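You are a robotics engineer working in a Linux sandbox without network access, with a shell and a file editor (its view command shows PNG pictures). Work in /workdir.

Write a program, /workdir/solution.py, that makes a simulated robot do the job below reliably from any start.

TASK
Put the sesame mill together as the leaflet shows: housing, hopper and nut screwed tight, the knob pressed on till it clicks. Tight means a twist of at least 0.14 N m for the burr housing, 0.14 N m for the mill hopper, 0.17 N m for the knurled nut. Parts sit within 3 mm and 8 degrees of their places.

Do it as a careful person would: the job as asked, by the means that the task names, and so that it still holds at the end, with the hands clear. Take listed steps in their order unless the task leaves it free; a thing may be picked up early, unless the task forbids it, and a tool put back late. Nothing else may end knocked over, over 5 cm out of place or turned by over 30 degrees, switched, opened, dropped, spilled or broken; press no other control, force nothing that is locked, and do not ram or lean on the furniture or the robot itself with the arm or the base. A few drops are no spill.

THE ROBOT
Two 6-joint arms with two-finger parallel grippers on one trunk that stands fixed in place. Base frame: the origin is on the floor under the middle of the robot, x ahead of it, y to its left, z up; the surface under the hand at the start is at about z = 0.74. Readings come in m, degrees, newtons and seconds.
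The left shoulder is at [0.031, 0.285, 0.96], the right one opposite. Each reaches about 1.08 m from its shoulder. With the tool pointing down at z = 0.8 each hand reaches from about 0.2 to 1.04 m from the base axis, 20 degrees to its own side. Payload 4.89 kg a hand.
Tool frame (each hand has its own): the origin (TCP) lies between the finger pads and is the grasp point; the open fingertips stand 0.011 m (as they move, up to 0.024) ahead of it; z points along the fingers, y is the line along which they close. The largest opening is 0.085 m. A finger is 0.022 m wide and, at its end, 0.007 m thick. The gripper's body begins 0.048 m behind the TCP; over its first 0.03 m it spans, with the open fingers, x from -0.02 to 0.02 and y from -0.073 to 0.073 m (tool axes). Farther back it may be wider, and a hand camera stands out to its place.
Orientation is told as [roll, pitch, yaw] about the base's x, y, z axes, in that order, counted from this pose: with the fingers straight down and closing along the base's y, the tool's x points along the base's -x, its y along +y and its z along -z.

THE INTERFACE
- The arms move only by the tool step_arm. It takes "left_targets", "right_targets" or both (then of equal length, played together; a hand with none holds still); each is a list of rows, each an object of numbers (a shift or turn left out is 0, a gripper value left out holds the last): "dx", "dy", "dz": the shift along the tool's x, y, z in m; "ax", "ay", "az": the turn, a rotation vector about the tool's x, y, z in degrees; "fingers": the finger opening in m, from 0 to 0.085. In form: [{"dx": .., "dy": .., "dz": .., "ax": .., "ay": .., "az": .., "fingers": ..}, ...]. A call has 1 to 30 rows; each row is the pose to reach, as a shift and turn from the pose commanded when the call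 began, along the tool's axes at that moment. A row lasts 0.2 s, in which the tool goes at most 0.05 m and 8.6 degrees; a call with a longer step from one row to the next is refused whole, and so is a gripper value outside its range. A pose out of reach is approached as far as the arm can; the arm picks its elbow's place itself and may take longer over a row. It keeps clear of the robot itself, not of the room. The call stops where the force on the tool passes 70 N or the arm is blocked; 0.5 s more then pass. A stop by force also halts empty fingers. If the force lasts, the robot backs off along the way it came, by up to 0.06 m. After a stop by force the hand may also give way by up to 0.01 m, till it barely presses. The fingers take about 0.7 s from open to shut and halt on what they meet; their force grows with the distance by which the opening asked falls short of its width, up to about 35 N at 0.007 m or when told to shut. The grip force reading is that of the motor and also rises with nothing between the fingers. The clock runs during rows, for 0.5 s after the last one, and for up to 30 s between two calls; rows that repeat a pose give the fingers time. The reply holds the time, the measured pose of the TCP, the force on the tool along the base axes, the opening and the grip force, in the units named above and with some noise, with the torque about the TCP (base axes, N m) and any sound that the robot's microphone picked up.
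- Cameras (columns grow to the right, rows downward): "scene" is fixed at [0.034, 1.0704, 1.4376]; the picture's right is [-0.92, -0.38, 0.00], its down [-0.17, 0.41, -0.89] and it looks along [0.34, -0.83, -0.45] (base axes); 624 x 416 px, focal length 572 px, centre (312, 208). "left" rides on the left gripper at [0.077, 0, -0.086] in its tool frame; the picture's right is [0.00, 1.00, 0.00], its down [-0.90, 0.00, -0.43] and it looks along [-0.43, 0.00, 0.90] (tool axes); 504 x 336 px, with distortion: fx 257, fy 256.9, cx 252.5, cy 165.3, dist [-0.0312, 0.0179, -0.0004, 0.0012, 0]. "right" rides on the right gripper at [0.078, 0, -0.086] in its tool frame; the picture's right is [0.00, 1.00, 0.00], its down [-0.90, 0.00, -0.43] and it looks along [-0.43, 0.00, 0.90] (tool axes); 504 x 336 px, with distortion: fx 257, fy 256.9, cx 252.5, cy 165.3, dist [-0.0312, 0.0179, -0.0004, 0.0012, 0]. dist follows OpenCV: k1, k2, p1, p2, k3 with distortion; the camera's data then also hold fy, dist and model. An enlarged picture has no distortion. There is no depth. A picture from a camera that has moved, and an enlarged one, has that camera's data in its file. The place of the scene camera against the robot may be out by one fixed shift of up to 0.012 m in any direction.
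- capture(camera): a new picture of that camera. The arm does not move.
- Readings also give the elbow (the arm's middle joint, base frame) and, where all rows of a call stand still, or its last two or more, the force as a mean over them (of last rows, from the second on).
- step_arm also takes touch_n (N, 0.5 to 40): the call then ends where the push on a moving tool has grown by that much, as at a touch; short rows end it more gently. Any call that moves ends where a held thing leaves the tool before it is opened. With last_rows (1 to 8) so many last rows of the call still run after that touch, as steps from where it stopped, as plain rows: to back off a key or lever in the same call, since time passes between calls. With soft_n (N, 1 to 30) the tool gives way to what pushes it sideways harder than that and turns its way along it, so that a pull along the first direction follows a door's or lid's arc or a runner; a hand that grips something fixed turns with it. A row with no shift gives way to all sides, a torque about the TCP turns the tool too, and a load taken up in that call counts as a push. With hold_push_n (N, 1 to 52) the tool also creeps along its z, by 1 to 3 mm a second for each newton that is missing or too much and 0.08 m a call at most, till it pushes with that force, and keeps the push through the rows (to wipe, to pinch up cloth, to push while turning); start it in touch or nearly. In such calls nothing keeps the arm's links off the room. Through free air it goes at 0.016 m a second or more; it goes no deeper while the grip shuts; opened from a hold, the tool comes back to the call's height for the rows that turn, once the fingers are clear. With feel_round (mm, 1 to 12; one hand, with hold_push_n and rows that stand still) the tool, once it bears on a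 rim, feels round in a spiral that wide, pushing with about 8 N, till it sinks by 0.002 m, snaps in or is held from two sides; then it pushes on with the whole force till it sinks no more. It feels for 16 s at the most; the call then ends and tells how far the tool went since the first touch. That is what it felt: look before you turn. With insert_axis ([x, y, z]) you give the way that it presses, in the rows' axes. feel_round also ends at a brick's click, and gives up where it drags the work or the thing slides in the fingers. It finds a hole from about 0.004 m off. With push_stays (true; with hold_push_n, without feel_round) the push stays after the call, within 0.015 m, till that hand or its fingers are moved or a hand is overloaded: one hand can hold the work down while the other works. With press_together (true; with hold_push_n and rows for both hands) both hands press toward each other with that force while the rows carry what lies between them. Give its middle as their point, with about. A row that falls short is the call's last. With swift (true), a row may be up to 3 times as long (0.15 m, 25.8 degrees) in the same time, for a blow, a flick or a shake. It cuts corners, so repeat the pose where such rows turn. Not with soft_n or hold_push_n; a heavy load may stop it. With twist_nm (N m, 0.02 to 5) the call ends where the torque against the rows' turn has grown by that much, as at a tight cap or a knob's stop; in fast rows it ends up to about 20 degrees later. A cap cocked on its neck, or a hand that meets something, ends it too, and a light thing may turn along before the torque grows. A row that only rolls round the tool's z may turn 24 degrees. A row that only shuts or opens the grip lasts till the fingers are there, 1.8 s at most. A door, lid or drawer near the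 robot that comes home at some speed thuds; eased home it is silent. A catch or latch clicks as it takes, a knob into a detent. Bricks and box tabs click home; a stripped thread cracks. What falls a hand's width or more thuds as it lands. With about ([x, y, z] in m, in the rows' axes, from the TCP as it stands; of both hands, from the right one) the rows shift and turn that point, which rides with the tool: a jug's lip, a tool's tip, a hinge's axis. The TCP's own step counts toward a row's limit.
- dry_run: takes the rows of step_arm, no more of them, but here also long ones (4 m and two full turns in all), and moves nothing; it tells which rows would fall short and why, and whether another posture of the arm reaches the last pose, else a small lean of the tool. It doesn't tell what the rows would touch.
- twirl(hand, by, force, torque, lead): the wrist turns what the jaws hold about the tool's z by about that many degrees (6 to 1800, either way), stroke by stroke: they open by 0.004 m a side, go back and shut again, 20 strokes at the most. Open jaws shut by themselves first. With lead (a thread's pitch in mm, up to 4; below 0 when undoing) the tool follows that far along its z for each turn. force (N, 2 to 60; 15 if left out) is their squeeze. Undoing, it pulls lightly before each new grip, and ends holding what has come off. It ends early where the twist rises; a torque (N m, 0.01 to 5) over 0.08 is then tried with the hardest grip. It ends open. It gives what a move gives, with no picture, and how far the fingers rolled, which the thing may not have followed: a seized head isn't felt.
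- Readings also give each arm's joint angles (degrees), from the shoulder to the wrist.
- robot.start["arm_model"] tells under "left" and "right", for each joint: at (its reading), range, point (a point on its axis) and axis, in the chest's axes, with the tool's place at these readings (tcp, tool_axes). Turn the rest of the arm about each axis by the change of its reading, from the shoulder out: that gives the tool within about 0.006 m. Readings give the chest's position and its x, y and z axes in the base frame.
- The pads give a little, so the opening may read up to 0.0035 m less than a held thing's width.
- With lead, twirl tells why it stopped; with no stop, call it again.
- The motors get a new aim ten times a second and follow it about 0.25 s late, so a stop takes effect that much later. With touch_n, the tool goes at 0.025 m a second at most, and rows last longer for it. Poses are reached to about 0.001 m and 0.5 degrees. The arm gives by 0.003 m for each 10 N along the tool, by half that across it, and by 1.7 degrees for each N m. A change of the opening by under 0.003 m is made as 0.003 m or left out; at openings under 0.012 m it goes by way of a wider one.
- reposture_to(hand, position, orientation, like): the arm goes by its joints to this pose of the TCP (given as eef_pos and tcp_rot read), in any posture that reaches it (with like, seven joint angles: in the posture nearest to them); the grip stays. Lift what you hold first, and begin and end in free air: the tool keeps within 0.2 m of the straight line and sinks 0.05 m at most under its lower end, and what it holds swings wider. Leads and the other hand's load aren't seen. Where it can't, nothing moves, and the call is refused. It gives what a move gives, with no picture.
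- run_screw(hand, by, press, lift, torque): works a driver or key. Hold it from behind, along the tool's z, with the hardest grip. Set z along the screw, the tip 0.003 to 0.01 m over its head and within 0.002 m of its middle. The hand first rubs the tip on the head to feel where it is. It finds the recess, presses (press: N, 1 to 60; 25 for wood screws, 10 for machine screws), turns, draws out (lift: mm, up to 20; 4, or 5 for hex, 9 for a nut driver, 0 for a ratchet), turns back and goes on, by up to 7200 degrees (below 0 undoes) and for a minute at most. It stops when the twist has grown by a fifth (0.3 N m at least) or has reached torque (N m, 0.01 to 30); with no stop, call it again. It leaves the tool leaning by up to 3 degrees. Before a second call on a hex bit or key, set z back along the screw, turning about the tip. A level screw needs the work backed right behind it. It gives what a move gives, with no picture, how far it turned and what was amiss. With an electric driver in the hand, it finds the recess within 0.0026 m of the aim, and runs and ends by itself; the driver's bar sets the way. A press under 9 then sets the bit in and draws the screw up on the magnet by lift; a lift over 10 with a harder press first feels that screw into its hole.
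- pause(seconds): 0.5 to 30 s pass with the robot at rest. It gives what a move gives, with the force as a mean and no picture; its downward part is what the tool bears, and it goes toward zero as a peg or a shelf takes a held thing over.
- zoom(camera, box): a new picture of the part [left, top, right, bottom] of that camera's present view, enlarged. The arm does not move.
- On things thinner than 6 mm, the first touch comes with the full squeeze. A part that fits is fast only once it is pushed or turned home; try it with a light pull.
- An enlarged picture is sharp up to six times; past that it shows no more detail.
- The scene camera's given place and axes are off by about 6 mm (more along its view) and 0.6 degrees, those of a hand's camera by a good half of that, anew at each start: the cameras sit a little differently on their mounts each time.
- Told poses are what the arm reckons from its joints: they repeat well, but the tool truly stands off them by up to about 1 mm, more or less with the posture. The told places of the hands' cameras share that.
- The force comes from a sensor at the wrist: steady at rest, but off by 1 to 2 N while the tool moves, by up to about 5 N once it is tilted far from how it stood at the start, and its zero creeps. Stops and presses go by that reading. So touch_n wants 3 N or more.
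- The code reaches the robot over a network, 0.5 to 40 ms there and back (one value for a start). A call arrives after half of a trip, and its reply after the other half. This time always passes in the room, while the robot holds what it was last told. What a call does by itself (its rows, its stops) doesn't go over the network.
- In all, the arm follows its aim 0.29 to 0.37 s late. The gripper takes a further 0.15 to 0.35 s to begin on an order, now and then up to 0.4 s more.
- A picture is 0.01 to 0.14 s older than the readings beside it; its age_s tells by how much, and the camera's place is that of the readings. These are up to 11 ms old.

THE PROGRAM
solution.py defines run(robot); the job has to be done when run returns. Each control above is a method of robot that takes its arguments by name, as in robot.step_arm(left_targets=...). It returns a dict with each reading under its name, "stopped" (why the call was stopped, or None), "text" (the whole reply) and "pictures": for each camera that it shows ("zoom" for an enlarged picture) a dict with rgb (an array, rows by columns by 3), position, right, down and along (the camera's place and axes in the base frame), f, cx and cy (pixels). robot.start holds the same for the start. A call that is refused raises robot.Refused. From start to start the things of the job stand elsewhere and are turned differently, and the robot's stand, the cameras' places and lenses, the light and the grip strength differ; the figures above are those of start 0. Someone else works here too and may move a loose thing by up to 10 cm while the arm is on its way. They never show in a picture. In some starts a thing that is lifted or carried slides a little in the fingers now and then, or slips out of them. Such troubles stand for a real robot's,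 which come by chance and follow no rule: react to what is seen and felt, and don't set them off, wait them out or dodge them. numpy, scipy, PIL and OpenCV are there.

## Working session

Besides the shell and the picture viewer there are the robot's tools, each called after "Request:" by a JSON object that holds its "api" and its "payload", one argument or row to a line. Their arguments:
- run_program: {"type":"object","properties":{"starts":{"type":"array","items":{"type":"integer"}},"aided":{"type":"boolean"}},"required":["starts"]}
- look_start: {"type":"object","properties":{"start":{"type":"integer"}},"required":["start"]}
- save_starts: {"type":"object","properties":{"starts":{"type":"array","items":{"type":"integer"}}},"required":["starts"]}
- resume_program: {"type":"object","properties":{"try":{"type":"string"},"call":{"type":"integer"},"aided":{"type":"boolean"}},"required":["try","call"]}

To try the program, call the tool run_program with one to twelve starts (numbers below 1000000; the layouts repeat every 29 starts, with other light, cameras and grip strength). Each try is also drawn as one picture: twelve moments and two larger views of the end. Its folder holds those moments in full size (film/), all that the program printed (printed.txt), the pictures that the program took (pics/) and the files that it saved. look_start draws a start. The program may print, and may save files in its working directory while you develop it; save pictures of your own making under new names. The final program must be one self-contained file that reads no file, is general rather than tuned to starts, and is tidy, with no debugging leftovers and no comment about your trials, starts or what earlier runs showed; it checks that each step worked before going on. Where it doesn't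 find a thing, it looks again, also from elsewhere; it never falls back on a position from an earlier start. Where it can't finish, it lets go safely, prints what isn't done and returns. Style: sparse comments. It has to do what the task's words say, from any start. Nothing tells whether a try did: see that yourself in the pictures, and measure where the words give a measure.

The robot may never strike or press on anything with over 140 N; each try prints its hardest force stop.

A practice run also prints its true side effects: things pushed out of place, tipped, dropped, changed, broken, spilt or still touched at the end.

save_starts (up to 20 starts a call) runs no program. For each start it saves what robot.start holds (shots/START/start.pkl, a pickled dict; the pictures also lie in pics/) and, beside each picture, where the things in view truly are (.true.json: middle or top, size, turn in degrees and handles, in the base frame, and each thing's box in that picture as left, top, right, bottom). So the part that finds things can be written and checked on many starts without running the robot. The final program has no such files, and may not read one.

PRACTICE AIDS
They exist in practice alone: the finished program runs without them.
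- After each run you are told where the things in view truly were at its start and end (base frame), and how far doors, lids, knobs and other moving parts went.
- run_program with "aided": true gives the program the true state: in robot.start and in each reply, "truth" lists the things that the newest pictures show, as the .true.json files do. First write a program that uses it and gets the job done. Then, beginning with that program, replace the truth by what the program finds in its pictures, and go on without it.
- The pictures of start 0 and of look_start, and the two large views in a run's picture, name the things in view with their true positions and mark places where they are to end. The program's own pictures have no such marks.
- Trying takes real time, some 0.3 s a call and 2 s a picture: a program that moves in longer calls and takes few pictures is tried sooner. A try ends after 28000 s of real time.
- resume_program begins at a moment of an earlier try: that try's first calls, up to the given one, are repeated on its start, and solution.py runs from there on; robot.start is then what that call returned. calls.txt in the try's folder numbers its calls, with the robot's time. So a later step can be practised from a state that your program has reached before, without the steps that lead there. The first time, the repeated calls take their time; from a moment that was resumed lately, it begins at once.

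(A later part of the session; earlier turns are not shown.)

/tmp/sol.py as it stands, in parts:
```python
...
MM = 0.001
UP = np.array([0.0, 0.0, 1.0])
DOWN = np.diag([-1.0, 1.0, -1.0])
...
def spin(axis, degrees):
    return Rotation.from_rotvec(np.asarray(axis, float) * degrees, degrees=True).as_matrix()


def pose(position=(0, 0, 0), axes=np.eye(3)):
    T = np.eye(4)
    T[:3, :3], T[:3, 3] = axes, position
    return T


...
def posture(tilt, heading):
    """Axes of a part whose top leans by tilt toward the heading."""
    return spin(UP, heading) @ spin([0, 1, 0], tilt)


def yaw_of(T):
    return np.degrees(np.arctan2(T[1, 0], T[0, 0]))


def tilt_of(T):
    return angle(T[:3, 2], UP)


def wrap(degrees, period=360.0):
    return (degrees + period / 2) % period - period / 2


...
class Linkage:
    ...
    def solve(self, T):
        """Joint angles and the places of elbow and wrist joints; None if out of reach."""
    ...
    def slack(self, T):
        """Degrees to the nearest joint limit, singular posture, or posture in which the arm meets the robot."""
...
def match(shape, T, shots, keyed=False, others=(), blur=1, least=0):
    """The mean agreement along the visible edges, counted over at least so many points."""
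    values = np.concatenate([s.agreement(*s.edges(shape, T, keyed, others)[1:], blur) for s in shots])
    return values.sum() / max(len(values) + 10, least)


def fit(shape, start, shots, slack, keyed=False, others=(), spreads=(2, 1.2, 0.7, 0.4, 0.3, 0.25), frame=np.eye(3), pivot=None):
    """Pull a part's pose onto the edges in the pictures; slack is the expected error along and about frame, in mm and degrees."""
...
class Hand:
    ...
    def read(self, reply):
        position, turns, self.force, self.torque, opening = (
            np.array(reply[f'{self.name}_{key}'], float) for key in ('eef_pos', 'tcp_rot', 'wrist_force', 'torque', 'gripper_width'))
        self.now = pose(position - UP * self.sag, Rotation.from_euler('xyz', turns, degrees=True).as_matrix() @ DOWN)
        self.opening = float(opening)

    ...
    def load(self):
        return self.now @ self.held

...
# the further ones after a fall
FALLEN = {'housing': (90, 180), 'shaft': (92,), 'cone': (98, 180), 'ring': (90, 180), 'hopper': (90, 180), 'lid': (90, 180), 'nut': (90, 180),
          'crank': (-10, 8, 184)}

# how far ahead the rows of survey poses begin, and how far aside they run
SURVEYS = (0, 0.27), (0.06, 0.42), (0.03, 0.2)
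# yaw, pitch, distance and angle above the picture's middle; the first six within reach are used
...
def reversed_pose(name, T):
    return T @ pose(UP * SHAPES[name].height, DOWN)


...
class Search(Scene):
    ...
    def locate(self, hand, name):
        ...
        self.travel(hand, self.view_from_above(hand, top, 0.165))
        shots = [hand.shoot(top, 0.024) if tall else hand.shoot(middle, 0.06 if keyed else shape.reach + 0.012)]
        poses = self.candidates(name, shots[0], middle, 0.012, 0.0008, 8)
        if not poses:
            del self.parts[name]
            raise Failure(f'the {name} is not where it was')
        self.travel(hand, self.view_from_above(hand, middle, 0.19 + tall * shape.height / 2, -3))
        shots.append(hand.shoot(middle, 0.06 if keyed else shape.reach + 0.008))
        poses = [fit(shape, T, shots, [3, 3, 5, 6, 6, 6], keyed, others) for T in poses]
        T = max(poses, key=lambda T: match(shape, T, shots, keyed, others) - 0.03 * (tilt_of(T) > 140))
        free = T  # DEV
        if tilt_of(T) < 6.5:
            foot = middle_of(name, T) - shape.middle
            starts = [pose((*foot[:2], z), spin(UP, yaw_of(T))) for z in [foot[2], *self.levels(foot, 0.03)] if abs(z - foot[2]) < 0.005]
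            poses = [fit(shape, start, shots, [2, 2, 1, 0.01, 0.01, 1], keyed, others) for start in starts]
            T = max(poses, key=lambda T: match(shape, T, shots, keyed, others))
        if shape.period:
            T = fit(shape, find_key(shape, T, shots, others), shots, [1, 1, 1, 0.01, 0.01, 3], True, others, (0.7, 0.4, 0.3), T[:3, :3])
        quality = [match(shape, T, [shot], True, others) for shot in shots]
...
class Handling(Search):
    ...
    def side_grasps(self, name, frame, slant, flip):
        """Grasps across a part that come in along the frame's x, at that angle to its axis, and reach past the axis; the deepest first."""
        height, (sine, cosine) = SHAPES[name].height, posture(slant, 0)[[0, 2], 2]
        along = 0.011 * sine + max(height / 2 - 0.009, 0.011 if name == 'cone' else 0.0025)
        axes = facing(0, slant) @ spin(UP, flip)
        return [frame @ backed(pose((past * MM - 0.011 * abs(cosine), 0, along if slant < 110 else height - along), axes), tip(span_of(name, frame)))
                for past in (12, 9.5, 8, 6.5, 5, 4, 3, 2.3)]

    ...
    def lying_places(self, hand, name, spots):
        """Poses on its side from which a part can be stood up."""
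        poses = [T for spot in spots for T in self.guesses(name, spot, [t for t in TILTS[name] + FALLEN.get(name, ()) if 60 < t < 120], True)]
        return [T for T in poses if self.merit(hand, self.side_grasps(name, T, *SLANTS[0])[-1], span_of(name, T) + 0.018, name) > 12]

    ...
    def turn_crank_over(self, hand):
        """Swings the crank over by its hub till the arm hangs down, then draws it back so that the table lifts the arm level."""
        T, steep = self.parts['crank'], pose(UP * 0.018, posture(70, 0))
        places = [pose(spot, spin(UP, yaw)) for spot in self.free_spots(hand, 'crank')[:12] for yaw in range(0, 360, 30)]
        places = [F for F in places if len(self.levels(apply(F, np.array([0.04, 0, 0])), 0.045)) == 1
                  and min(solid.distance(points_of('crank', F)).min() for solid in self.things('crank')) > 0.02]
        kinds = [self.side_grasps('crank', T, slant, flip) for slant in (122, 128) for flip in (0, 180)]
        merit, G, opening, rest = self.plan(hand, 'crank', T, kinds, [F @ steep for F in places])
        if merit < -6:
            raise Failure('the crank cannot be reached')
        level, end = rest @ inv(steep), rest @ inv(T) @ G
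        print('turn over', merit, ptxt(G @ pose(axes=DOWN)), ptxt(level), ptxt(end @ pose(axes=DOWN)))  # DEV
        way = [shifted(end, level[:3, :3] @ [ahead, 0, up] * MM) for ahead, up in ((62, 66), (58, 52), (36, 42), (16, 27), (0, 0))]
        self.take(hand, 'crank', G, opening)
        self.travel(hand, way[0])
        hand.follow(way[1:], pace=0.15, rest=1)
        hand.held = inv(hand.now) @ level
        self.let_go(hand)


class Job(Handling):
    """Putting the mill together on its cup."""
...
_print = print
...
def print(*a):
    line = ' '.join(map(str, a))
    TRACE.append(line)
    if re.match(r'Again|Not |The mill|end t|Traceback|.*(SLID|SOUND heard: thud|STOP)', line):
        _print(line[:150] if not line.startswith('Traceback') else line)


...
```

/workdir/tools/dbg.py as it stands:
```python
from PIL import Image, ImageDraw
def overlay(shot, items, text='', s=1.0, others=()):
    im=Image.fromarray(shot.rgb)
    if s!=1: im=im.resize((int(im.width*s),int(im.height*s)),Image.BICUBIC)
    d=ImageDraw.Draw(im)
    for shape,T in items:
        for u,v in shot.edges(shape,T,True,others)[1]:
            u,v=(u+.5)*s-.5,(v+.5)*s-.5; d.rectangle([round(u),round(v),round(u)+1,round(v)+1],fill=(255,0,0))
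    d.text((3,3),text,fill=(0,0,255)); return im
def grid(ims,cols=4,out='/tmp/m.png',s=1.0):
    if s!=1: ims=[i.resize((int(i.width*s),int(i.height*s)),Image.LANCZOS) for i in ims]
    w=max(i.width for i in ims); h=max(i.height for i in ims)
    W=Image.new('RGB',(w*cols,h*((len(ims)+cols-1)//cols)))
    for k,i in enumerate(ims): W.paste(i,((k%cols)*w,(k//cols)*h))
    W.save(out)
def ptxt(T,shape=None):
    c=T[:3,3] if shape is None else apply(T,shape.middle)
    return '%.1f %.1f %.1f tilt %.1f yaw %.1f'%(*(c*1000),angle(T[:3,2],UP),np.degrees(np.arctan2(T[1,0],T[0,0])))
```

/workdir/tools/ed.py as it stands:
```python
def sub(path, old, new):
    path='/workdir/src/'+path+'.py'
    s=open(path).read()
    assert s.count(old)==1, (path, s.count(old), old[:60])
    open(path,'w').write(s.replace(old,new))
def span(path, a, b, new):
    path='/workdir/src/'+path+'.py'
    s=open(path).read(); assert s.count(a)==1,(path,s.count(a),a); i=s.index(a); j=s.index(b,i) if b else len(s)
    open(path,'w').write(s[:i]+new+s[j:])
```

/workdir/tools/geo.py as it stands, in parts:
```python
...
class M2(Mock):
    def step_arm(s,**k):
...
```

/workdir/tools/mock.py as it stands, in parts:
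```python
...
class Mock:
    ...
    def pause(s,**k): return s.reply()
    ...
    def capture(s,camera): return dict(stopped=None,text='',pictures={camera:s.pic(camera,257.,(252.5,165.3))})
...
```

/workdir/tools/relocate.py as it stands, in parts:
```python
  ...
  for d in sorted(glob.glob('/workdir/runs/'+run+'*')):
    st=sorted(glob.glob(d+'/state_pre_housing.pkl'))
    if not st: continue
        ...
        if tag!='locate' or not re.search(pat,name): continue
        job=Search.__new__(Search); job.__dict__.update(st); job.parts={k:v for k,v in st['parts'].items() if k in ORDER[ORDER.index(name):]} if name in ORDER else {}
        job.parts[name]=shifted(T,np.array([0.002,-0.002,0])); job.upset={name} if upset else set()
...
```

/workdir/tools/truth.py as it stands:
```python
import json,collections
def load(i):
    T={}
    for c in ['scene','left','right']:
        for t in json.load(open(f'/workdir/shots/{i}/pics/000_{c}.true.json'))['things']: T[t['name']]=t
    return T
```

View /tmp/m.png

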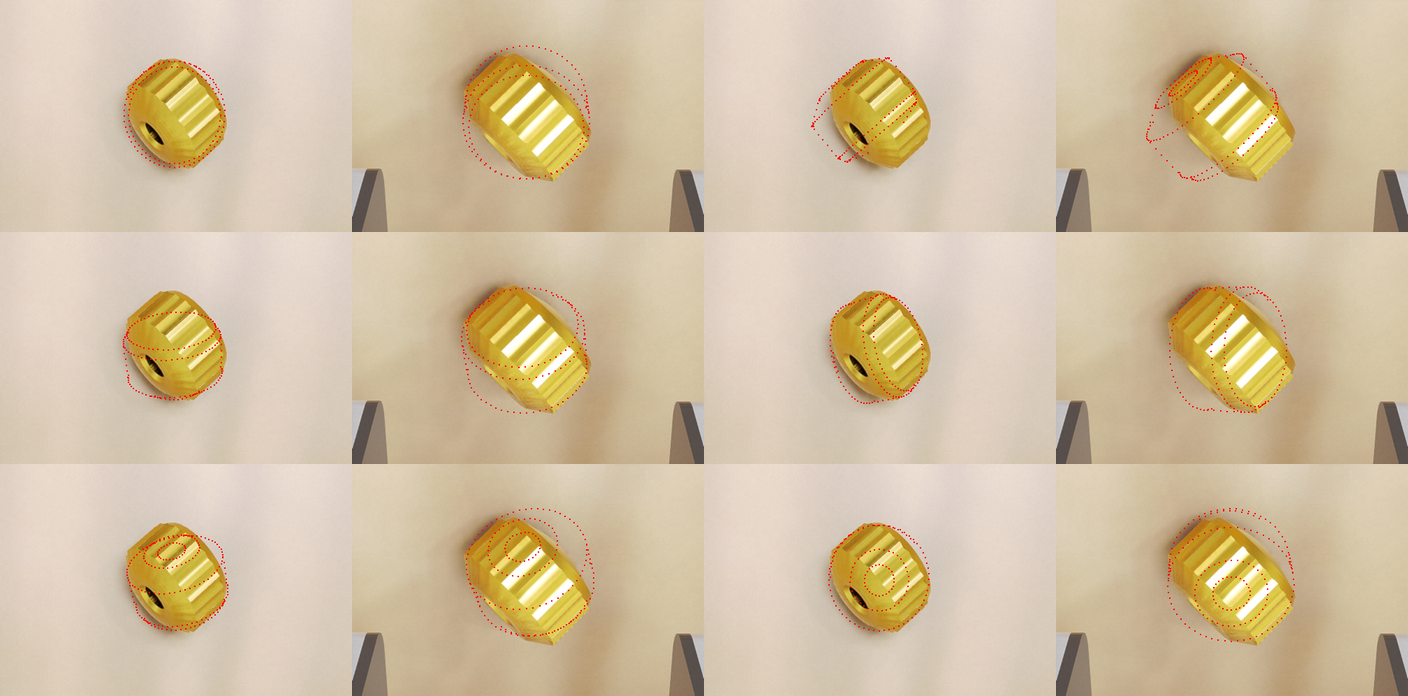

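```bash
cd /workdir && sed -n 55,143p src/kin.py; grep -n "^ *19[2-6]\b" runs/040_start3/calls.txt | cut -c1-400
```

```text
def tilt_of(T):
    return angle(T[:3, 2], UP)


def wrap(degrees, period=360.0):
    return (degrees + period / 2) % period - period / 2


def angle(a, b):
    return np.degrees(np.arccos(np.clip(unit(a) @ unit(b), -1, 1)))


def turn_of(R):
    return Rotation.from_matrix(R).as_rotvec(degrees=True)


def between(A, B, share):
    return pose(A[:3, 3] + share * (B[:3, 3] - A[:3, 3]), A[:3, :3] @ spin(turn_of(A[:3, :3].T @ B[:3, :3]), share))


class Linkage:
    """Closed-form kinematics of one arm, elbow up, worked out for the left and mirrored for the right."""

    def __init__(self, model, chest):
        p = np.array(model['point']) + chest
        self.mirror = np.diag([1.0, np.sign(p[0, 1] - chest[1]), 1.0, 1.0])
        self.shoulder, self.base = p[0], self.mirror[:3, :3] @ p[0]
        self.limits = np.array(model['range'])[[0, 1, 3, 4, 5, 6]]
        self.upper, self.fore, self.side, self.neck, self.tool = 0.425, 0.392, 0.134, 0.1, 0.242

    def solve(self, T):
        """Joint angles and the places of elbow and wrist joints; None if out of reach."""
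        T = self.mirror @ T @ self.mirror
        d = T[:3, 2]
        third = T[:3, 3] - self.tool * d
        v = third - self.base
        span = np.hypot(v[0], v[1])
        if span < self.side + 0.02:
            return None
        q1 = -np.arctan2(v[1], v[0]) - np.arcsin(self.side / span)
        ahead, across = np.array([np.cos(q1), -np.sin(q1), 0]), np.array([np.sin(q1), np.cos(q1), 0])
        w = unit(np.cross(d, across))
        second = third - self.neck * w
        first = second + self.side * across
        r, z = (first - self.base) @ ahead, first[2] - self.base[2]
        bend = (r * r + z * z - self.upper ** 2 - self.fore ** 2) / (2 * self.upper * self.fore)
        if abs(bend) > 1:
            return None
        q3 = np.arccos(bend)
        q2 = np.arctan2(r, z) - np.arctan2(self.fore * np.sin(q3), self.upper + self.fore * bend)
        q4 = q2 + q3 + np.arctan2(w[2], w @ ahead)
        q5 = np.arccos(-d @ across)
        q6 = np.arctan2(np.cross(w, T[:3, 0]) @ d, -w @ T[:3, 0])
        elbow = self.base + self.upper * (np.sin(q2) * ahead + np.cos(q2) * UP)
        return np.degrees([q1, q2, q3, q4, q5, q6]), np.array([elbow, first, second, third]) @ self.mirror[:3, :3]

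    def slack(self, T):
        """Degrees to the nearest joint limit, singular posture, or posture in which the arm meets the robot."""
        found = self.solve(T)
        if found is None:
            return -90.0
        q = found[0]
        backward = q[1] + 44 + 0.65 * min(q[0] + 45, 0)
        return min((q - self.limits[:, 0]).min(), (self.limits[:, 1] - q).min(), q[2] - 12, 160 - q[2], q[4] - 14, 166 - q[4], backward)

    def raised(self, T, height):
        """The pose lifted to that height, leaning outward if need be, or as near to it as the arm reaches."""
        across = unit(np.cross(T[:3, 3] - self.shoulder, UP))
        lifted = (pose(T[:3, 3] + UP * lift, spin(across, lean) @ T[:3, :3]) for lift in np.arange(height - T[2, 3], 1e-4, -0.01) for lean in (0, 4, 8, 14))
        needed = np.clip(self.slack(T) - 1, 2, 4)
        return next((P for P in lifted if self.slack(P) > needed), T)

    def polar(self, T):
        q = self.solve(T)[0]
        p = (self.mirror @ T)[:3, 3] - self.base
        return np.array([q[0], (spin(UP, q[0]) @ p)[0], p[2], q[3] - q[1] - q[2], q[4], q[5]])

    def from_polar(self, u):
        R = spin([0, 1, 0], -u[3]) @ spin([1, 0, 0], u[4] - 90) @ spin(UP, u[5]) @ DOWN
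        swing = spin(UP, -u[0])
        p = self.base + swing @ [u[1], self.tool * R[1, 2] - self.side, u[2]]
        return self.mirror @ pose(p, swing @ R) @ self.mirror

    def arc(self, A, B):
        """A way from A to B that swings round the shoulder and unwinds the wrist."""
        a, b = self.polar(A), self.polar(B)
        size = abs(b - a)
        n = int(max(np.linalg.norm(B[:3, 3] - A[:3, 3]) / 0.03, (size[0] + size[3:].sum()) / 10, 0)) + 1
        return [self.from_polar(a + (b - a) * k / n) for k in range(1, n)] + [B]
192:192 410.1 s step_arm
193:193 410.1 s zoom
194:194 411.5 s step_arm
195:195 413.6 s step_arm
196:196 415.0 s step_arm
```

```bash
cd /workdir && cat > /tmp/arm.py <<'EOF'
import sys, pickle, glob, re, time, os
sys.argv=['x']
os.environ.setdefault('SOL','/tmp/sol.py')
exec(open('/workdir/tools/mock.py').read().split("if __name__")[0])
m=Mock(3); job=Job(m)
def tool(p,t,h,y):
    # from ptxt of T@DOWN
    R=posture(t,h)
    best=min((R@spin(UP,a) for a in np.arange(0,360,1.)),key=lambda Q:abs(wrap(yaw_of(pose(axes=Q))-y)))
    return pose(np.array(p)*MM,best@DOWN)
for lab,T in (('3/195 stop',tool((625.5,91.1,765.9+15),58,-150,-150)),('3/128 ok',tool((624.7,87.8,765.9),58,-150,-150)),('6/828 ok',tool((373.5,-145.8,775.8),58,-60,-60))):
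    h=job.left if T[1,3]>0 else job.right
    q,P=h.links.solve(T); print(lab,q.round(),(P*1000).round().tolist(),h.links.slack(T))
EOF
python /tmp/arm.py; grep -n "held housing" runs/040_start3/trace.txt | cut -c1-200; ls runs/040_start3/film runs/040_start3/pics | head -30
```

```text
3/195 stop [  35.   53.  106.  193.  140. -132.] [[338.0, 227.0, 1217.0], [456.0, 146.0, 853.0], [380.0, 35.0, 853.0], [448.0, -12.0, 909.0]] 25.93999049989705
3/128 ok [  35.   55.  105.  194.  140. -131.] [[344.0, 221.0, 1206.0], [456.0, 142.0, 838.0], [379.0, 33.0, 838.0], [447.0, -15.0, 894.0]] 25.759687650177653
6/828 ok [ -5.  27. 132. 117.  46.  37.] [[253.0, -438.0, 1339.0], [391.0, -450.0, 972.0], [403.0, -317.0, 972.0], [476.0, -324.0, 904.0]] 27.791681338876543
19:[113] held housing (588.1 86.8 789.9 t90.2>-2 y-92.2) kept match 0.30 (-7.7 0.2 -4.1 t139.9>0 y-52.7) -> (-7.6 0.6 -4.2 t139.9>-4 y-56.6) kept 0.30
23:[131] held housing (634.2 92.9 759.5 t0.3>123 y167.4) kept match 0.21 (16.3 -0.1 -22.1 t58.1>-180 y-59.9) -> (16.1 0.1 -23.5 t58.0>-180 y-59.5) kept 0.16
30:[175] held housing (618.5 92.3 789.4 t90.0>3 y-87.4) kept match 0.63 (-7.4 -0.1 -3.8 t139.7>-0 y-90.4) -> (-7.3 -0.6 -3.8 t139.7>3 y-87.1) kept 0.63
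34:[193] held housing (634.9 96.6 760.8 t0.7>73 y-68.9) kept match 0.80 (16.2 0.0 -21.9 t57.7>180 y81.6) -> (15.1 0.0 -22.2 t58.1>-180 y85.4) kept 0.36
39:[213] held housing (581.2 -15.3 804.7 t0.1>-1 y34.4) kept match 0.69 (-0.3 0.1 -30.9 t0.1>45 y-75.2) -> (-0.4 -0.2 -31.3 t0.4>178 y-75.6) kept 0.68
runs/040_start3/film:
00_0s.png
01_23s.png
02_54s.png
03_91s.png
04_148s.png
05_187s.png
06_237s.png
07_307s.png
08_398s.png
09_531s.png
10_660s.png
11_783s.png

runs/040_start3/pics:
000_left.json
000_left.png
000_right.json
000_right.png
000_scene.json
000_scene.png
002_left.json
002_left.png
004_left.json
004_left.png
007_left.json
007_left.png
009_right.json
009_right.png
011_right.json
```

```bash
cd /workdir && python - <<'EOF'
exec(open('/workdir/tools/ed.py').read())
span('search',"FALLEN = {","# how far ahead","""FALLEN = {
    'housing': (90, 116, 180), 'shaft': (92,), 'cone': (99, 180), 'ring': (90, 180), 'hopper': (90, 180), 'lid': (90, 180),
    'crank': (-10, 8, 184), 'nut': (90, 117, 180), 'knob': (125, 180)}

""")
sub('job',"if 60 < t < 120], True)]","if 60 < t < 105], True)]")
sub('job',"kinds = [self.side_grasps('crank', T, slant, flip) for","kinds = [self.side_grasps('crank', T, slant, flip)[:4] for")
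sub('search',"""        poses = [fit(shape, T, shots, [3, 3, 5, 6, 6, 6], keyed, others) for T in poses]
        T = max(poses, key=lambda T: match(shape, T, shots, keyed, others) - 0.03 * (tilt_of(T) > 140))
""","""        poses += [reversed_pose(name, T) for T in poses if 60 < tilt_of(T) < 120 and name != 'sleeve'][:4]
        poses = [fit(shape, T, shots, [3, 3, 5, 6, 6, 6], keyed, others) for T in poses + [before]]
        # where the two ends look alike, the part is taken to lie as before
        T = max(poses, key=lambda T: match(shape, T, shots, keyed, others) - 0.03 * (tilt_of(T) > 140) + 0.02 * T[:3, 2] @ before[:3, 2])
""")
EOF
sed -i "s#st=sorted(glob.glob(d+'/state_pre_housing.pkl'))#st=sorted(glob.glob(d+'/state_pre_housing.pkl'))+sorted(glob.glob(d+'/state_up_*.pkl'),key=os.path.getmtime)#; s#job.parts={k:v for k,v in st\['parts'\].items() if k in ORDER\[ORDER.index(name):\]} if name in ORDER else {}#job.parts={}#" tools/relocate.py
cat > exp/a1.py <<'EOF'
def main(robot):
    o = robot.pause(seconds=0.5)
    for k in ('left_eef_pos', 'left_tcp_rot', 'left_joint angles', 'left_elbow', 'left_wrist_force'):
        _print(k, o[k])
    robot.capture(camera='scene')
    R = Rotation.from_euler('xyz', o['left_tcp_rot'], degrees=True).as_matrix() @ DOWN
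    for _ in range(5):
        d = R.T @ [0, 0, -0.003]
        o = robot.step_arm(left_targets=[dict(dx=d[0], dy=d[1], dz=d[2])], touch_n=3)
        _print(o['left_eef_pos'], o['left_joint angles'], o['left_wrist_force'], o['stopped'])
    robot.capture(camera='scene')
EOF
python tools/build.py --out /tmp/sol.py; python tools/build.py --exp exp/a1.py; (python tools/relocate.py 'ring|lid' 1 040_ > /tmp/r1.txt 2>&1 & python tools/relocate.py 'cone|hopper|nut|housing' 1 040_ > /tmp/r2.txt 2>&1; wait) > /dev/null 2>&1 &
```

```text
(no output)
```

Request:
{"api": "resume_program", "payload": {
  "try": "040_start3",
  "call": 194
}}

```text
start 3: the program ran to its end; ended at 418 s after 8 calls; force stops 0; side effects: sm housing is still touched; sm ring is still touched; picture: runs/041_start3/film.png
truly, at the start (base frame, m): mill cup middle [0.6, -0.069, 0.763], turned 24.0 degrees; mill shaft middle [0.66, 0.195, 0.803], turned -79.0 degrees; cone burr middle [0.556, 0.286, 0.762], turned -158.0 degrees; ring burr middle [0.442, 0.19, 0.761], turned -79.0 degrees; spacer sleeve middle [0.509, 0.376, 0.771], turned 177.0 degrees; hopper lid middle [0.514, -0.248, 0.757], turned -148.0 degrees; mill crank middle [0.673, -0.32, 0.768], turned -88.0 degrees; burr housing middle [0.619, 0.112, 0.76], turned -65.0 degrees; mill hopper middle [0.42, -0.388, 0.77], turned -21.0 degrees; knurled nut middle [0.577, -0.391, 0.757], turned 48.0 degrees; crank knob middle [0.514, -0.427, 0.761], turned 128.0 degrees; burr board middle [0.556, 0.255, 0.752], turned -79.0 degrees; crank board middle [0.584, -0.361, 0.749], turned -88.0 degrees; mill leaflet middle [0.859, -0.083, 0.873], turned -94.0 degrees
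truly, at the end (base frame, m): mill cup middle [0.6, -0.069, 0.763], turned 24.0 degrees; mill shaft middle [0.66, 0.195, 0.803], turned -79.0 degrees; cone burr middle [0.556, 0.286, 0.762], turned -158.0 degrees; ring burr middle [0.444, 0.187, 0.765], turned -78.0 degrees; spacer sleeve middle [0.509, 0.376, 0.771], turned 177.0 degrees; hopper lid middle [0.514, -0.248, 0.757], turned -148.0 degrees; burr housing middle [0.637, 0.09, 0.769], turned -75.0 degrees; mill hopper middle [0.42, -0.388, 0.77], turned -21.0 degrees; knurled nut middle [0.577, -0.391, 0.757], turned 48.0 degrees; crank knob middle [0.514, -0.427, 0.761], turned 128.0 degrees; burr board middle [0.556, 0.256, 0.752], turned -79.0 degrees; mill leaflet middle [0.859, -0.083, 0.873], turned -94.0 degrees; crank board middle [0.584, -0.361, 0.749], turned -88.0 degrees
left_eef_pos [0.6245, 0.0916, 0.7799]
left_tcp_rot [-0.9, 58.0, -156.7]
left_joint angles [33.7, 53.3, 0.0, 107.9, 201.5, 136.1, -140.2]
left_elbow [0.3389, 0.225, 1.2137]
left_wrist_force [0.3, -1.9, 0.1]
[0.6244, 0.0917, 0.7766] [33.7, 53.7, 0.0, 107.8, 201.8, 136.1, -140.2] [0.4, -2.1, -0.1] None
[0.6248, 0.0916, 0.7757] [33.7, 53.9, 0.0, 107.7, 202.0, 136.1, -140.2] [0.1, -1.9, -0.2] None
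[0.6251, 0.0898, 0.7764] [33.8, 54.1, 0.0, 107.5, 202.3, 136.1, -140.2] [0.2, -2.3, -0.1] None
[6] STOP 0.0581 0.085 stopped in row 1 (left hand): the arm was blocked (forearm on something outside); the commanded pose is now the measured one
[0.6262, 0.0877, 0.7781] [33.9, 54.1, 0.0, 107.2, 202.5, 136.1, -140.2] [0.3, -2.4, -0.3] stopped in row 1 (left hand): the arm was blocked (forearm on something outside); the commanded pose is now the measured one
[0.6269, 0.086, 0.7788] [33.9, 54.2, 0.0, 107.0, 202.8, 136.1, -140.2] [0.2, -2.4, -0.3] None
end t=418 calls=8
```

```bash
cd /workdir && ls runs/041_start3/pics; python - <<'EOF'
from PIL import Image
import glob
f=sorted(glob.glob('/workdir/runs/041_start3/pics/*scene.png'))
im=Image.open(f[-1]); im.resize((1248,832),Image.BICUBIC).save('/tmp/m.png')
import pickle,numpy as np
st=pickle.load(open('/workdir/shots/0/start.pkl','rb')); print(np.array(st['arm_model']['left']['point']).round(3), np.array(st['arm_model']['left']['axis']).round(2))
EOF
cat /tmp/r1.txt /tmp/r2.txt | cut -c5-170
```

```text
230_scene.json
230_scene.png
236_scene.json
236_scene.png
[[0.06  0.42  0.   ]
 [0.031 0.285 0.   ]
 [0.031 0.285 0.   ]
 [0.08  0.408 0.424]
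 [0.46  0.326 0.373]
 [0.433 0.202 0.373]
 [0.531 0.181 0.273]] [[ 0.    0.   -1.  ]
 [ 0.21  0.98  0.  ]
 [ 0.    0.    0.  ]
 [ 0.21  0.98  0.  ]
 [-0.21 -0.98  0.  ]
 [ 0.98 -0.21  0.  ]
 [-0.   -0.    1.  ]]
start3 243 ring was 442.1 189.4 750.0 tilt 0.0 yaw -79.0 0.69 0.66 now 442.1 189.4 750.0 tilt 0.0 yaw -79.0 0.71 0.68 ok 1.4s
start3 282 ring was 472.8 207.5 750.0 tilt 0.0 yaw -166.4 0.71 0.70 now 472.8 207.5 750.0 tilt 0.0 yaw -166.4 0.73 0.73 ok 1.2s
start3 302 lid was 514.2 -248.1 749.5 tilt 0.0 yaw -0.0 0.78 0.71 now 514.2 -248.1 749.5 tilt 0.0 yaw -0.1 0.78 0.71 ok 1.3s
start3 320 lid was 487.1 -276.4 776.5 tilt 85.9 yaw 104.9 0.10 0.05 now 474.6 -274.5 776.3 tilt 89.4 yaw 105.7 0.07 0.09 FAIL 1.2s
start3 345 lid was 495.4 -230.5 748.6 tilt 19.7 yaw 119.7 0.77 0.79 now 495.4 -230.5 748.6 tilt 19.7 yaw 119.8 0.77 0.79 ok 1.5s
start6 359 ring was 311.4 187.2 749.6 tilt 0.0 yaw -158.5 0.72 0.68 now 311.3 187.2 749.6 tilt 0.0 yaw -158.4 0.73 0.71 ok 1.4s
start6 377 ring was 377.6 197.7 774.3 tilt 89.7 yaw -59.8 0.67 0.58 now 377.6 197.7 774.3 tilt 89.7 yaw -62.6 0.68 0.58 ok 1.1s
start6 395 ring was 370.7 188.5 773.0 tilt 179.1 yaw -118.0 0.60 0.59 now 370.8 188.5 773.6 tilt 179.6 yaw -118.1 0.70 0.64 ok 1.1s
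start6 416 ring was 370.7 188.6 773.1 tilt 179.0 yaw -118.0 0.61 0.58 now 370.7 188.6 773.7 tilt 179.2 yaw -118.2 0.72 0.61 ok 1.3s
start6 434 ring was 377.4 199.0 772.4 tilt 89.4 yaw -29.9 0.64 0.40 now 377.4 199.0 772.4 tilt 89.4 yaw -29.9 0.64 0.40 ok 1.2s
start6 452 ring was 367.8 187.1 772.8 tilt 178.9 yaw -106.7 0.58 0.57 now 367.8 187.1 773.5 tilt 179.8 yaw -106.8 0.66 0.63 ok 1.1s
start6 470 ring was 373.5 196.8 773.3 tilt 89.3 yaw -30.4 0.64 0.37 now 373.5 196.8 773.3 tilt 89.3 yaw 149.5 0.64 0.37 ok 1.2s
start6 488 ring was 363.2 184.8 772.6 tilt 179.0 yaw -106.9 0.55 0.58 now 363.2 184.8 773.3 tilt 179.5 yaw -107.1 0.64 0.63 ok 1.2s
start6 502 ring was 370.0 194.4 772.0 tilt 89.4 yaw -30.7 0.61 0.41 now 369.9 194.4 772.0 tilt 89.4 yaw -30.7 0.61 0.41 ok 1.1s
start6 520 ring was 362.2 182.0 772.9 tilt 179.1 yaw -107.9 0.59 0.56 now 362.2 182.0 773.5 tilt 179.7 yaw -108.0 0.68 0.63 ok 1.2s
start6 538 ring was 366.3 191.8 772.7 tilt 89.0 yaw -32.8 0.64 0.38 now 366.3 191.8 772.7 tilt 89.0 yaw -32.8 0.64 0.38 ok 1.0s
start6 556 ring was 356.7 180.4 772.8 tilt 179.0 yaw -109.3 0.58 0.56 now 356.7 180.4 773.6 tilt 179.9 yaw -109.5 0.67 0.64 ok 1.1s
start6 587 ring was 356.9 179.3 772.7 tilt 179.2 yaw -110.4 0.60 0.56 now 356.9 179.4 773.3 tilt 179.5 yaw -110.6 0.70 0.62 ok 1.1s
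start6 605 ring was 362.4 189.4 773.1 tilt 89.3 yaw -31.1 0.62 0.39 now 362.4 189.4 773.2 tilt 89.3 yaw -31.0 0.62 0.39 ok 1.1s
start6 623 ring was 352.8 177.9 772.6 tilt 179.0 yaw -107.8 0.56 0.56 now 352.8 177.9 773.4 tilt 179.4 yaw -108.2 0.66 0.63 ok 1.2s
start6 641 ring was 358.7 188.2 772.2 tilt 89.4 yaw -30.8 0.64 0.44 now 358.8 188.2 772.2 tilt 89.4 yaw -30.8 0.64 0.44 ok 1.1s
start6 659 ring was 349.7 176.7 772.6 tilt 179.2 yaw -109.1 0.58 0.53 now 349.7 176.7 773.2 tilt 179.3 yaw -109.6 0.70 0.60 ok 1.1s
start6 677 ring was 355.9 185.8 772.6 tilt 89.1 yaw -31.0 0.63 0.37 now 355.9 185.8 772.8 tilt 89.1 yaw -31.5 0.62 0.39 ok 1.1s
start6 695 ring was 347.0 172.6 773.1 tilt 179.0 yaw -112.1 0.57 0.57 now 347.1 172.6 773.9 tilt 179.8 yaw -112.1 0.66 0.64 ok 1.0s
start6 713 ring was 349.9 184.9 772.6 tilt 89.5 yaw -30.1 0.66 0.40 now 349.9 184.9 772.6 tilt 89.5 yaw 149.9 0.67 0.41 ok 1.2s
start6 732 ring was 369.3 170.7 772.8 tilt 179.4 yaw -100.3 0.56 0.57 now 369.3 170.7 773.3 tilt 179.7 yaw -100.6 0.68 0.63 ok 1.1s
start6 750 ring was 376.6 181.1 769.5 tilt 89.8 yaw -29.4 0.64 0.38 now 375.7 181.7 772.0 tilt 89.6 yaw -29.8 0.63 0.40 ok 1.1s
start6 859 lid was 566.0 -190.7 740.7 tilt 0.0 yaw -150.0 0.82 0.76 now 566.0 -190.7 740.7 tilt 0.0 yaw 149.9 0.82 0.76 ok 1.0s
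start6 894 lid was 598.3 -204.8 741.2 tilt 0.0 yaw 90.2 0.83 0.76 now 598.3 -204.8 741.2 tilt 0.0 yaw 90.3 0.83 0.76 ok 1.2s
start7 579 ring was 526.8 354.5 749.7 tilt 0.0 yaw 65.2 0.68 0.68 now 526.8 354.5 749.7 tilt 0.0 yaw 65.2 0.68 0.71 ok 1.4s
start7 614 ring was 505.6 333.3 749.2 tilt 0.0 yaw 179.2 0.76 0.76 now 505.6 333.3 749.2 tilt 0.0 yaw 179.2 0.77 0.78 ok 1.2s
start1 103 housing was 385.5 90.5 740.9 tilt 0.0 yaw 168.3 0.80 0.64 now 385.5 90.5 740.9 tilt 0.0 yaw 168.3 0.80 0.64 ok 2.7s
start1 140 housing was 338.5 93.4 769.7 tilt 179.5 yaw -96.7 0.71 0.47 now 338.5 93.4 769.7 tilt 179.5 yaw -96.7 0.71 0.47 ok 2.6s
start1 158 housing was 384.9 84.9 769.9 tilt 89.3 yaw 120.2 0.57 0.48 now 384.9 84.9 769.9 tilt 89.4 yaw 120.1 0.58 0.48 ok 2.5s
start1 176 housing was 398.2 92.9 740.7 tilt 0.0 yaw -176.1 0.80 0.65 now 398.2 92.9 740.7 tilt 0.0 yaw -176.1 0.80 0.65 ok 2.5s
start1 309 cone was 488.8 287.8 749.1 tilt 0.0 yaw 21.3 0.76 0.74 now 488.8 287.8 749.2 tilt 0.0 yaw 21.3 0.76 0.74 ok 0.7s
start1 379 cone was 564.6 289.8 765.3 tilt 96.4 yaw 172.2 0.22 0.10 now 565.6 289.2 763.0 tilt 98.9 yaw 146.3 0.57 0.67 ok 0.8s
start1 477 cone was 564.8 289.8 767.1 tilt 96.6 yaw 173.2 0.23 0.21 now 565.4 289.1 763.1 tilt 98.8 yaw 153.4 0.57 0.60 ok 0.6s
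start1 613 cone was 449.5 -182.6 745.3 tilt 89.8 yaw -6.9 0.30 0.33 now 452.3 -181.7 746.4 tilt 90.1 yaw -7.9 0.23 0.47 FAIL 0.8s
start1 787 nut was 486.6 -323.6 749.3 tilt 0.0 yaw -0.0 0.78 0.70 now 486.6 -323.6 749.3 tilt 0.0 yaw -0.0 0.78 0.70 ok 1.0s
start1 805 nut was 481.9 -315.3 760.3 tilt 88.7 yaw -54.6 0.57 0.54 now 481.9 -315.3 760.3 tilt 88.7 yaw -54.4 0.57 0.54 ok 1.1s
start1 823 nut was 486.0 -321.7 750.4 tilt 0.0 yaw -0.0 0.48 0.47 now 486.0 -321.7 750.4 tilt 0.0 yaw 0.0 0.48 0.47 ok 1.1s
start1 855 nut was 457.8 -329.2 750.6 tilt 0.0 yaw 0.1 0.45 0.23 now 462.4 -334.7 765.9 tilt 116.0 yaw -59.9 0.59 0.54 ok 1.0s
start1 924 nut was 457.3 -329.3 754.6 tilt 0.0 yaw 0.2 0.47 0.15 now 462.3 -334.9 766.0 tilt 116.3 yaw -45.0 0.58 0.50 ok 1.1s
start3 105 housing was 618.2 114.4 745.8 tilt 10.2 yaw -64.7 0.71 0.67 now 618.2 114.4 745.8 tilt 10.2 yaw -64.7 0.71 0.67 ok 3.0s
start3 121 housing was 618.4 93.6 770.3 tilt 90.6 yaw 93.7 0.44 0.48 now 618.4 93.6 770.3 tilt 90.6 yaw 93.7 0.44 0.48 ok 2.6s
start3 140 housing was 634.6 92.9 769.8 tilt 180.0 yaw -122.4 0.65 0.41 now 634.6 92.9 769.8 tilt 179.9 yaw -122.4 0.65 0.41 ok 2.6s
start3 165 housing was 634.4 93.0 769.7 tilt 179.9 yaw -123.4 0.66 0.41 now 634.4 93.0 769.7 tilt 179.7 yaw -123.4 0.65 0.41 ok 2.4s
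start3 183 housing was 619.3 96.6 769.9 tilt 89.9 yaw -91.6 0.61 0.47 now 619.3 96.6 769.9 tilt 89.9 yaw -91.7 0.61 0.47 ok 2.6s
start3 202 housing was 642.8 83.9 740.9 tilt 0.0 yaw -80.0 0.75 0.72 now 642.8 83.9 740.9 tilt 0.0 yaw -80.0 0.75 0.72 ok 2.6s
start6 100 cone was 483.9 209.4 749.3 tilt 0.0 yaw -24.9 0.67 0.63 now 483.9 209.4 749.3 tilt 0.0 yaw -24.8 0.67 0.62 ok 0.6s
start6 104 cone was 483.9 209.4 749.2 tilt 0.0 yaw -24.6 0.67 0.70 now 483.9 209.4 749.2 tilt 0.0 yaw -24.6 0.66 0.70 ok 0.7s
start6 139 cone was 534.1 196.8 764.0 tilt 103.7 yaw 161.5 0.24 0.32 now 533.7 197.0 762.3 tilt 99.1 yaw 140.8 0.53 0.57 ok 0.8s
start6 189 cone was 534.0 197.0 761.7 tilt 98.3 yaw 130.0 0.22 0.26 now 533.7 197.2 761.7 tilt 98.3 yaw 133.6 0.58 0.51 ok 0.7s
start6 268 cone was 294.1 259.2 754.6 tilt 102.1 yaw 42.3 0.33 0.11 now 291.0 251.3 763.6 tilt 100.8 yaw -7.8 0.47 0.06 FAIL 0.8s
start6 309 cone was 298.3 116.7 751.3 tilt 102.1 yaw -10.0 0.42 0.11 now 293.8 116.5 760.9 tilt 100.3 yaw -48.9 0.48 0.12 FAIL 0.7s
start6 355 cone was 292.8 240.6 760.3 tilt 100.4 yaw -32.9 0.34 0.15 now 291.3 231.1 765.5 tilt 100.9 yaw -7.8 0.47 0.08 FAIL 0.7s
start6 769 hopper was 336.2 -175.3 740.5 tilt 0.0 yaw -0.1 0.74 0.70 now 336.2 -175.3 740.5 tilt 0.0 yaw -0.1 0.74 0.70 ok 1.6s
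start6 804 hopper was 327.3 -108.9 790.7 tilt 179.5 yaw 179.7 0.67 0.72 now 327.4 -108.9 790.8 tilt 179.7 yaw 179.7 0.68 0.71 ok 1.5s
start6 822 hopper was 366.1 -132.7 769.4 tilt 89.9 yaw 141.7 0.33 0.44 now 366.1 -132.6 769.0 tilt 90.2 yaw 90.6 0.58 0.61 ok 1.3s
start6 840 hopper was 368.3 -137.0 740.1 tilt 0.0 yaw -0.0 0.72 0.72 now 368.3 -137.0 740.1 tilt 0.0 yaw -0.0 0.72 0.72 ok 1.4s
start7 104 hopper was 619.8 42.4 740.1 tilt 0.0 yaw -0.0 0.65 0.66 now 619.8 42.4 740.1 tilt 0.0 yaw -0.0 0.65 0.66 ok 1.6s
start7 122 hopper was 604.4 62.6 769.5 tilt 89.8 yaw -111.1 0.39 0.40 now 604.5 62.3 769.2 tilt 90.3 yaw 162.7 0.35 0.60 ok 1.4s
start7 140 hopper was 615.5 41.5 790.9 tilt 179.7 yaw -180.0 0.63 0.66 now 615.5 41.5 790.9 tilt 179.7 yaw -180.0 0.63 0.66 ok 1.3s
start7 165 hopper was 615.8 41.4 790.3 tilt 179.6 yaw -179.9 0.60 0.65 now 615.7 41.4 790.2 tilt 179.5 yaw -179.9 0.60 0.66 ok 1.3s
start7 183 hopper was 624.5 17.8 769.6 tilt 90.0 yaw 4.7 0.27 0.38 now 624.5 17.8 768.3 tilt 90.6 yaw -72.6 0.50 0.45 ok 1.3s
start7 291 hopper was 624.3 17.6 769.7 tilt 90.2 yaw -69.1 0.27 0.37 now 624.3 17.7 768.6 tilt 90.6 yaw -70.6 0.51 0.46 ok 1.6s
start7 631 cone was 555.2 289.5 748.3 tilt 0.0 yaw -11.5 0.68 0.71 now 555.2 289.5 748.3 tilt 0.0 yaw -11.5 0.68 0.71 ok 0.6s
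start7 662 cone was 640.8 330.2 748.9 tilt 0.0 yaw -0.8 0.69 0.65 now 640.8 330.2 748.9 tilt 0.0 yaw -0.8 0.69 0.65 ok 0.8s
start7 681 housing was 407.4 132.1 749.2 tilt 0.0 yaw 145.6 0.76 0.52 now 407.4 132.1 749.2 tilt 0.0 yaw 145.6 0.76 0.52 ok 2.8s
```

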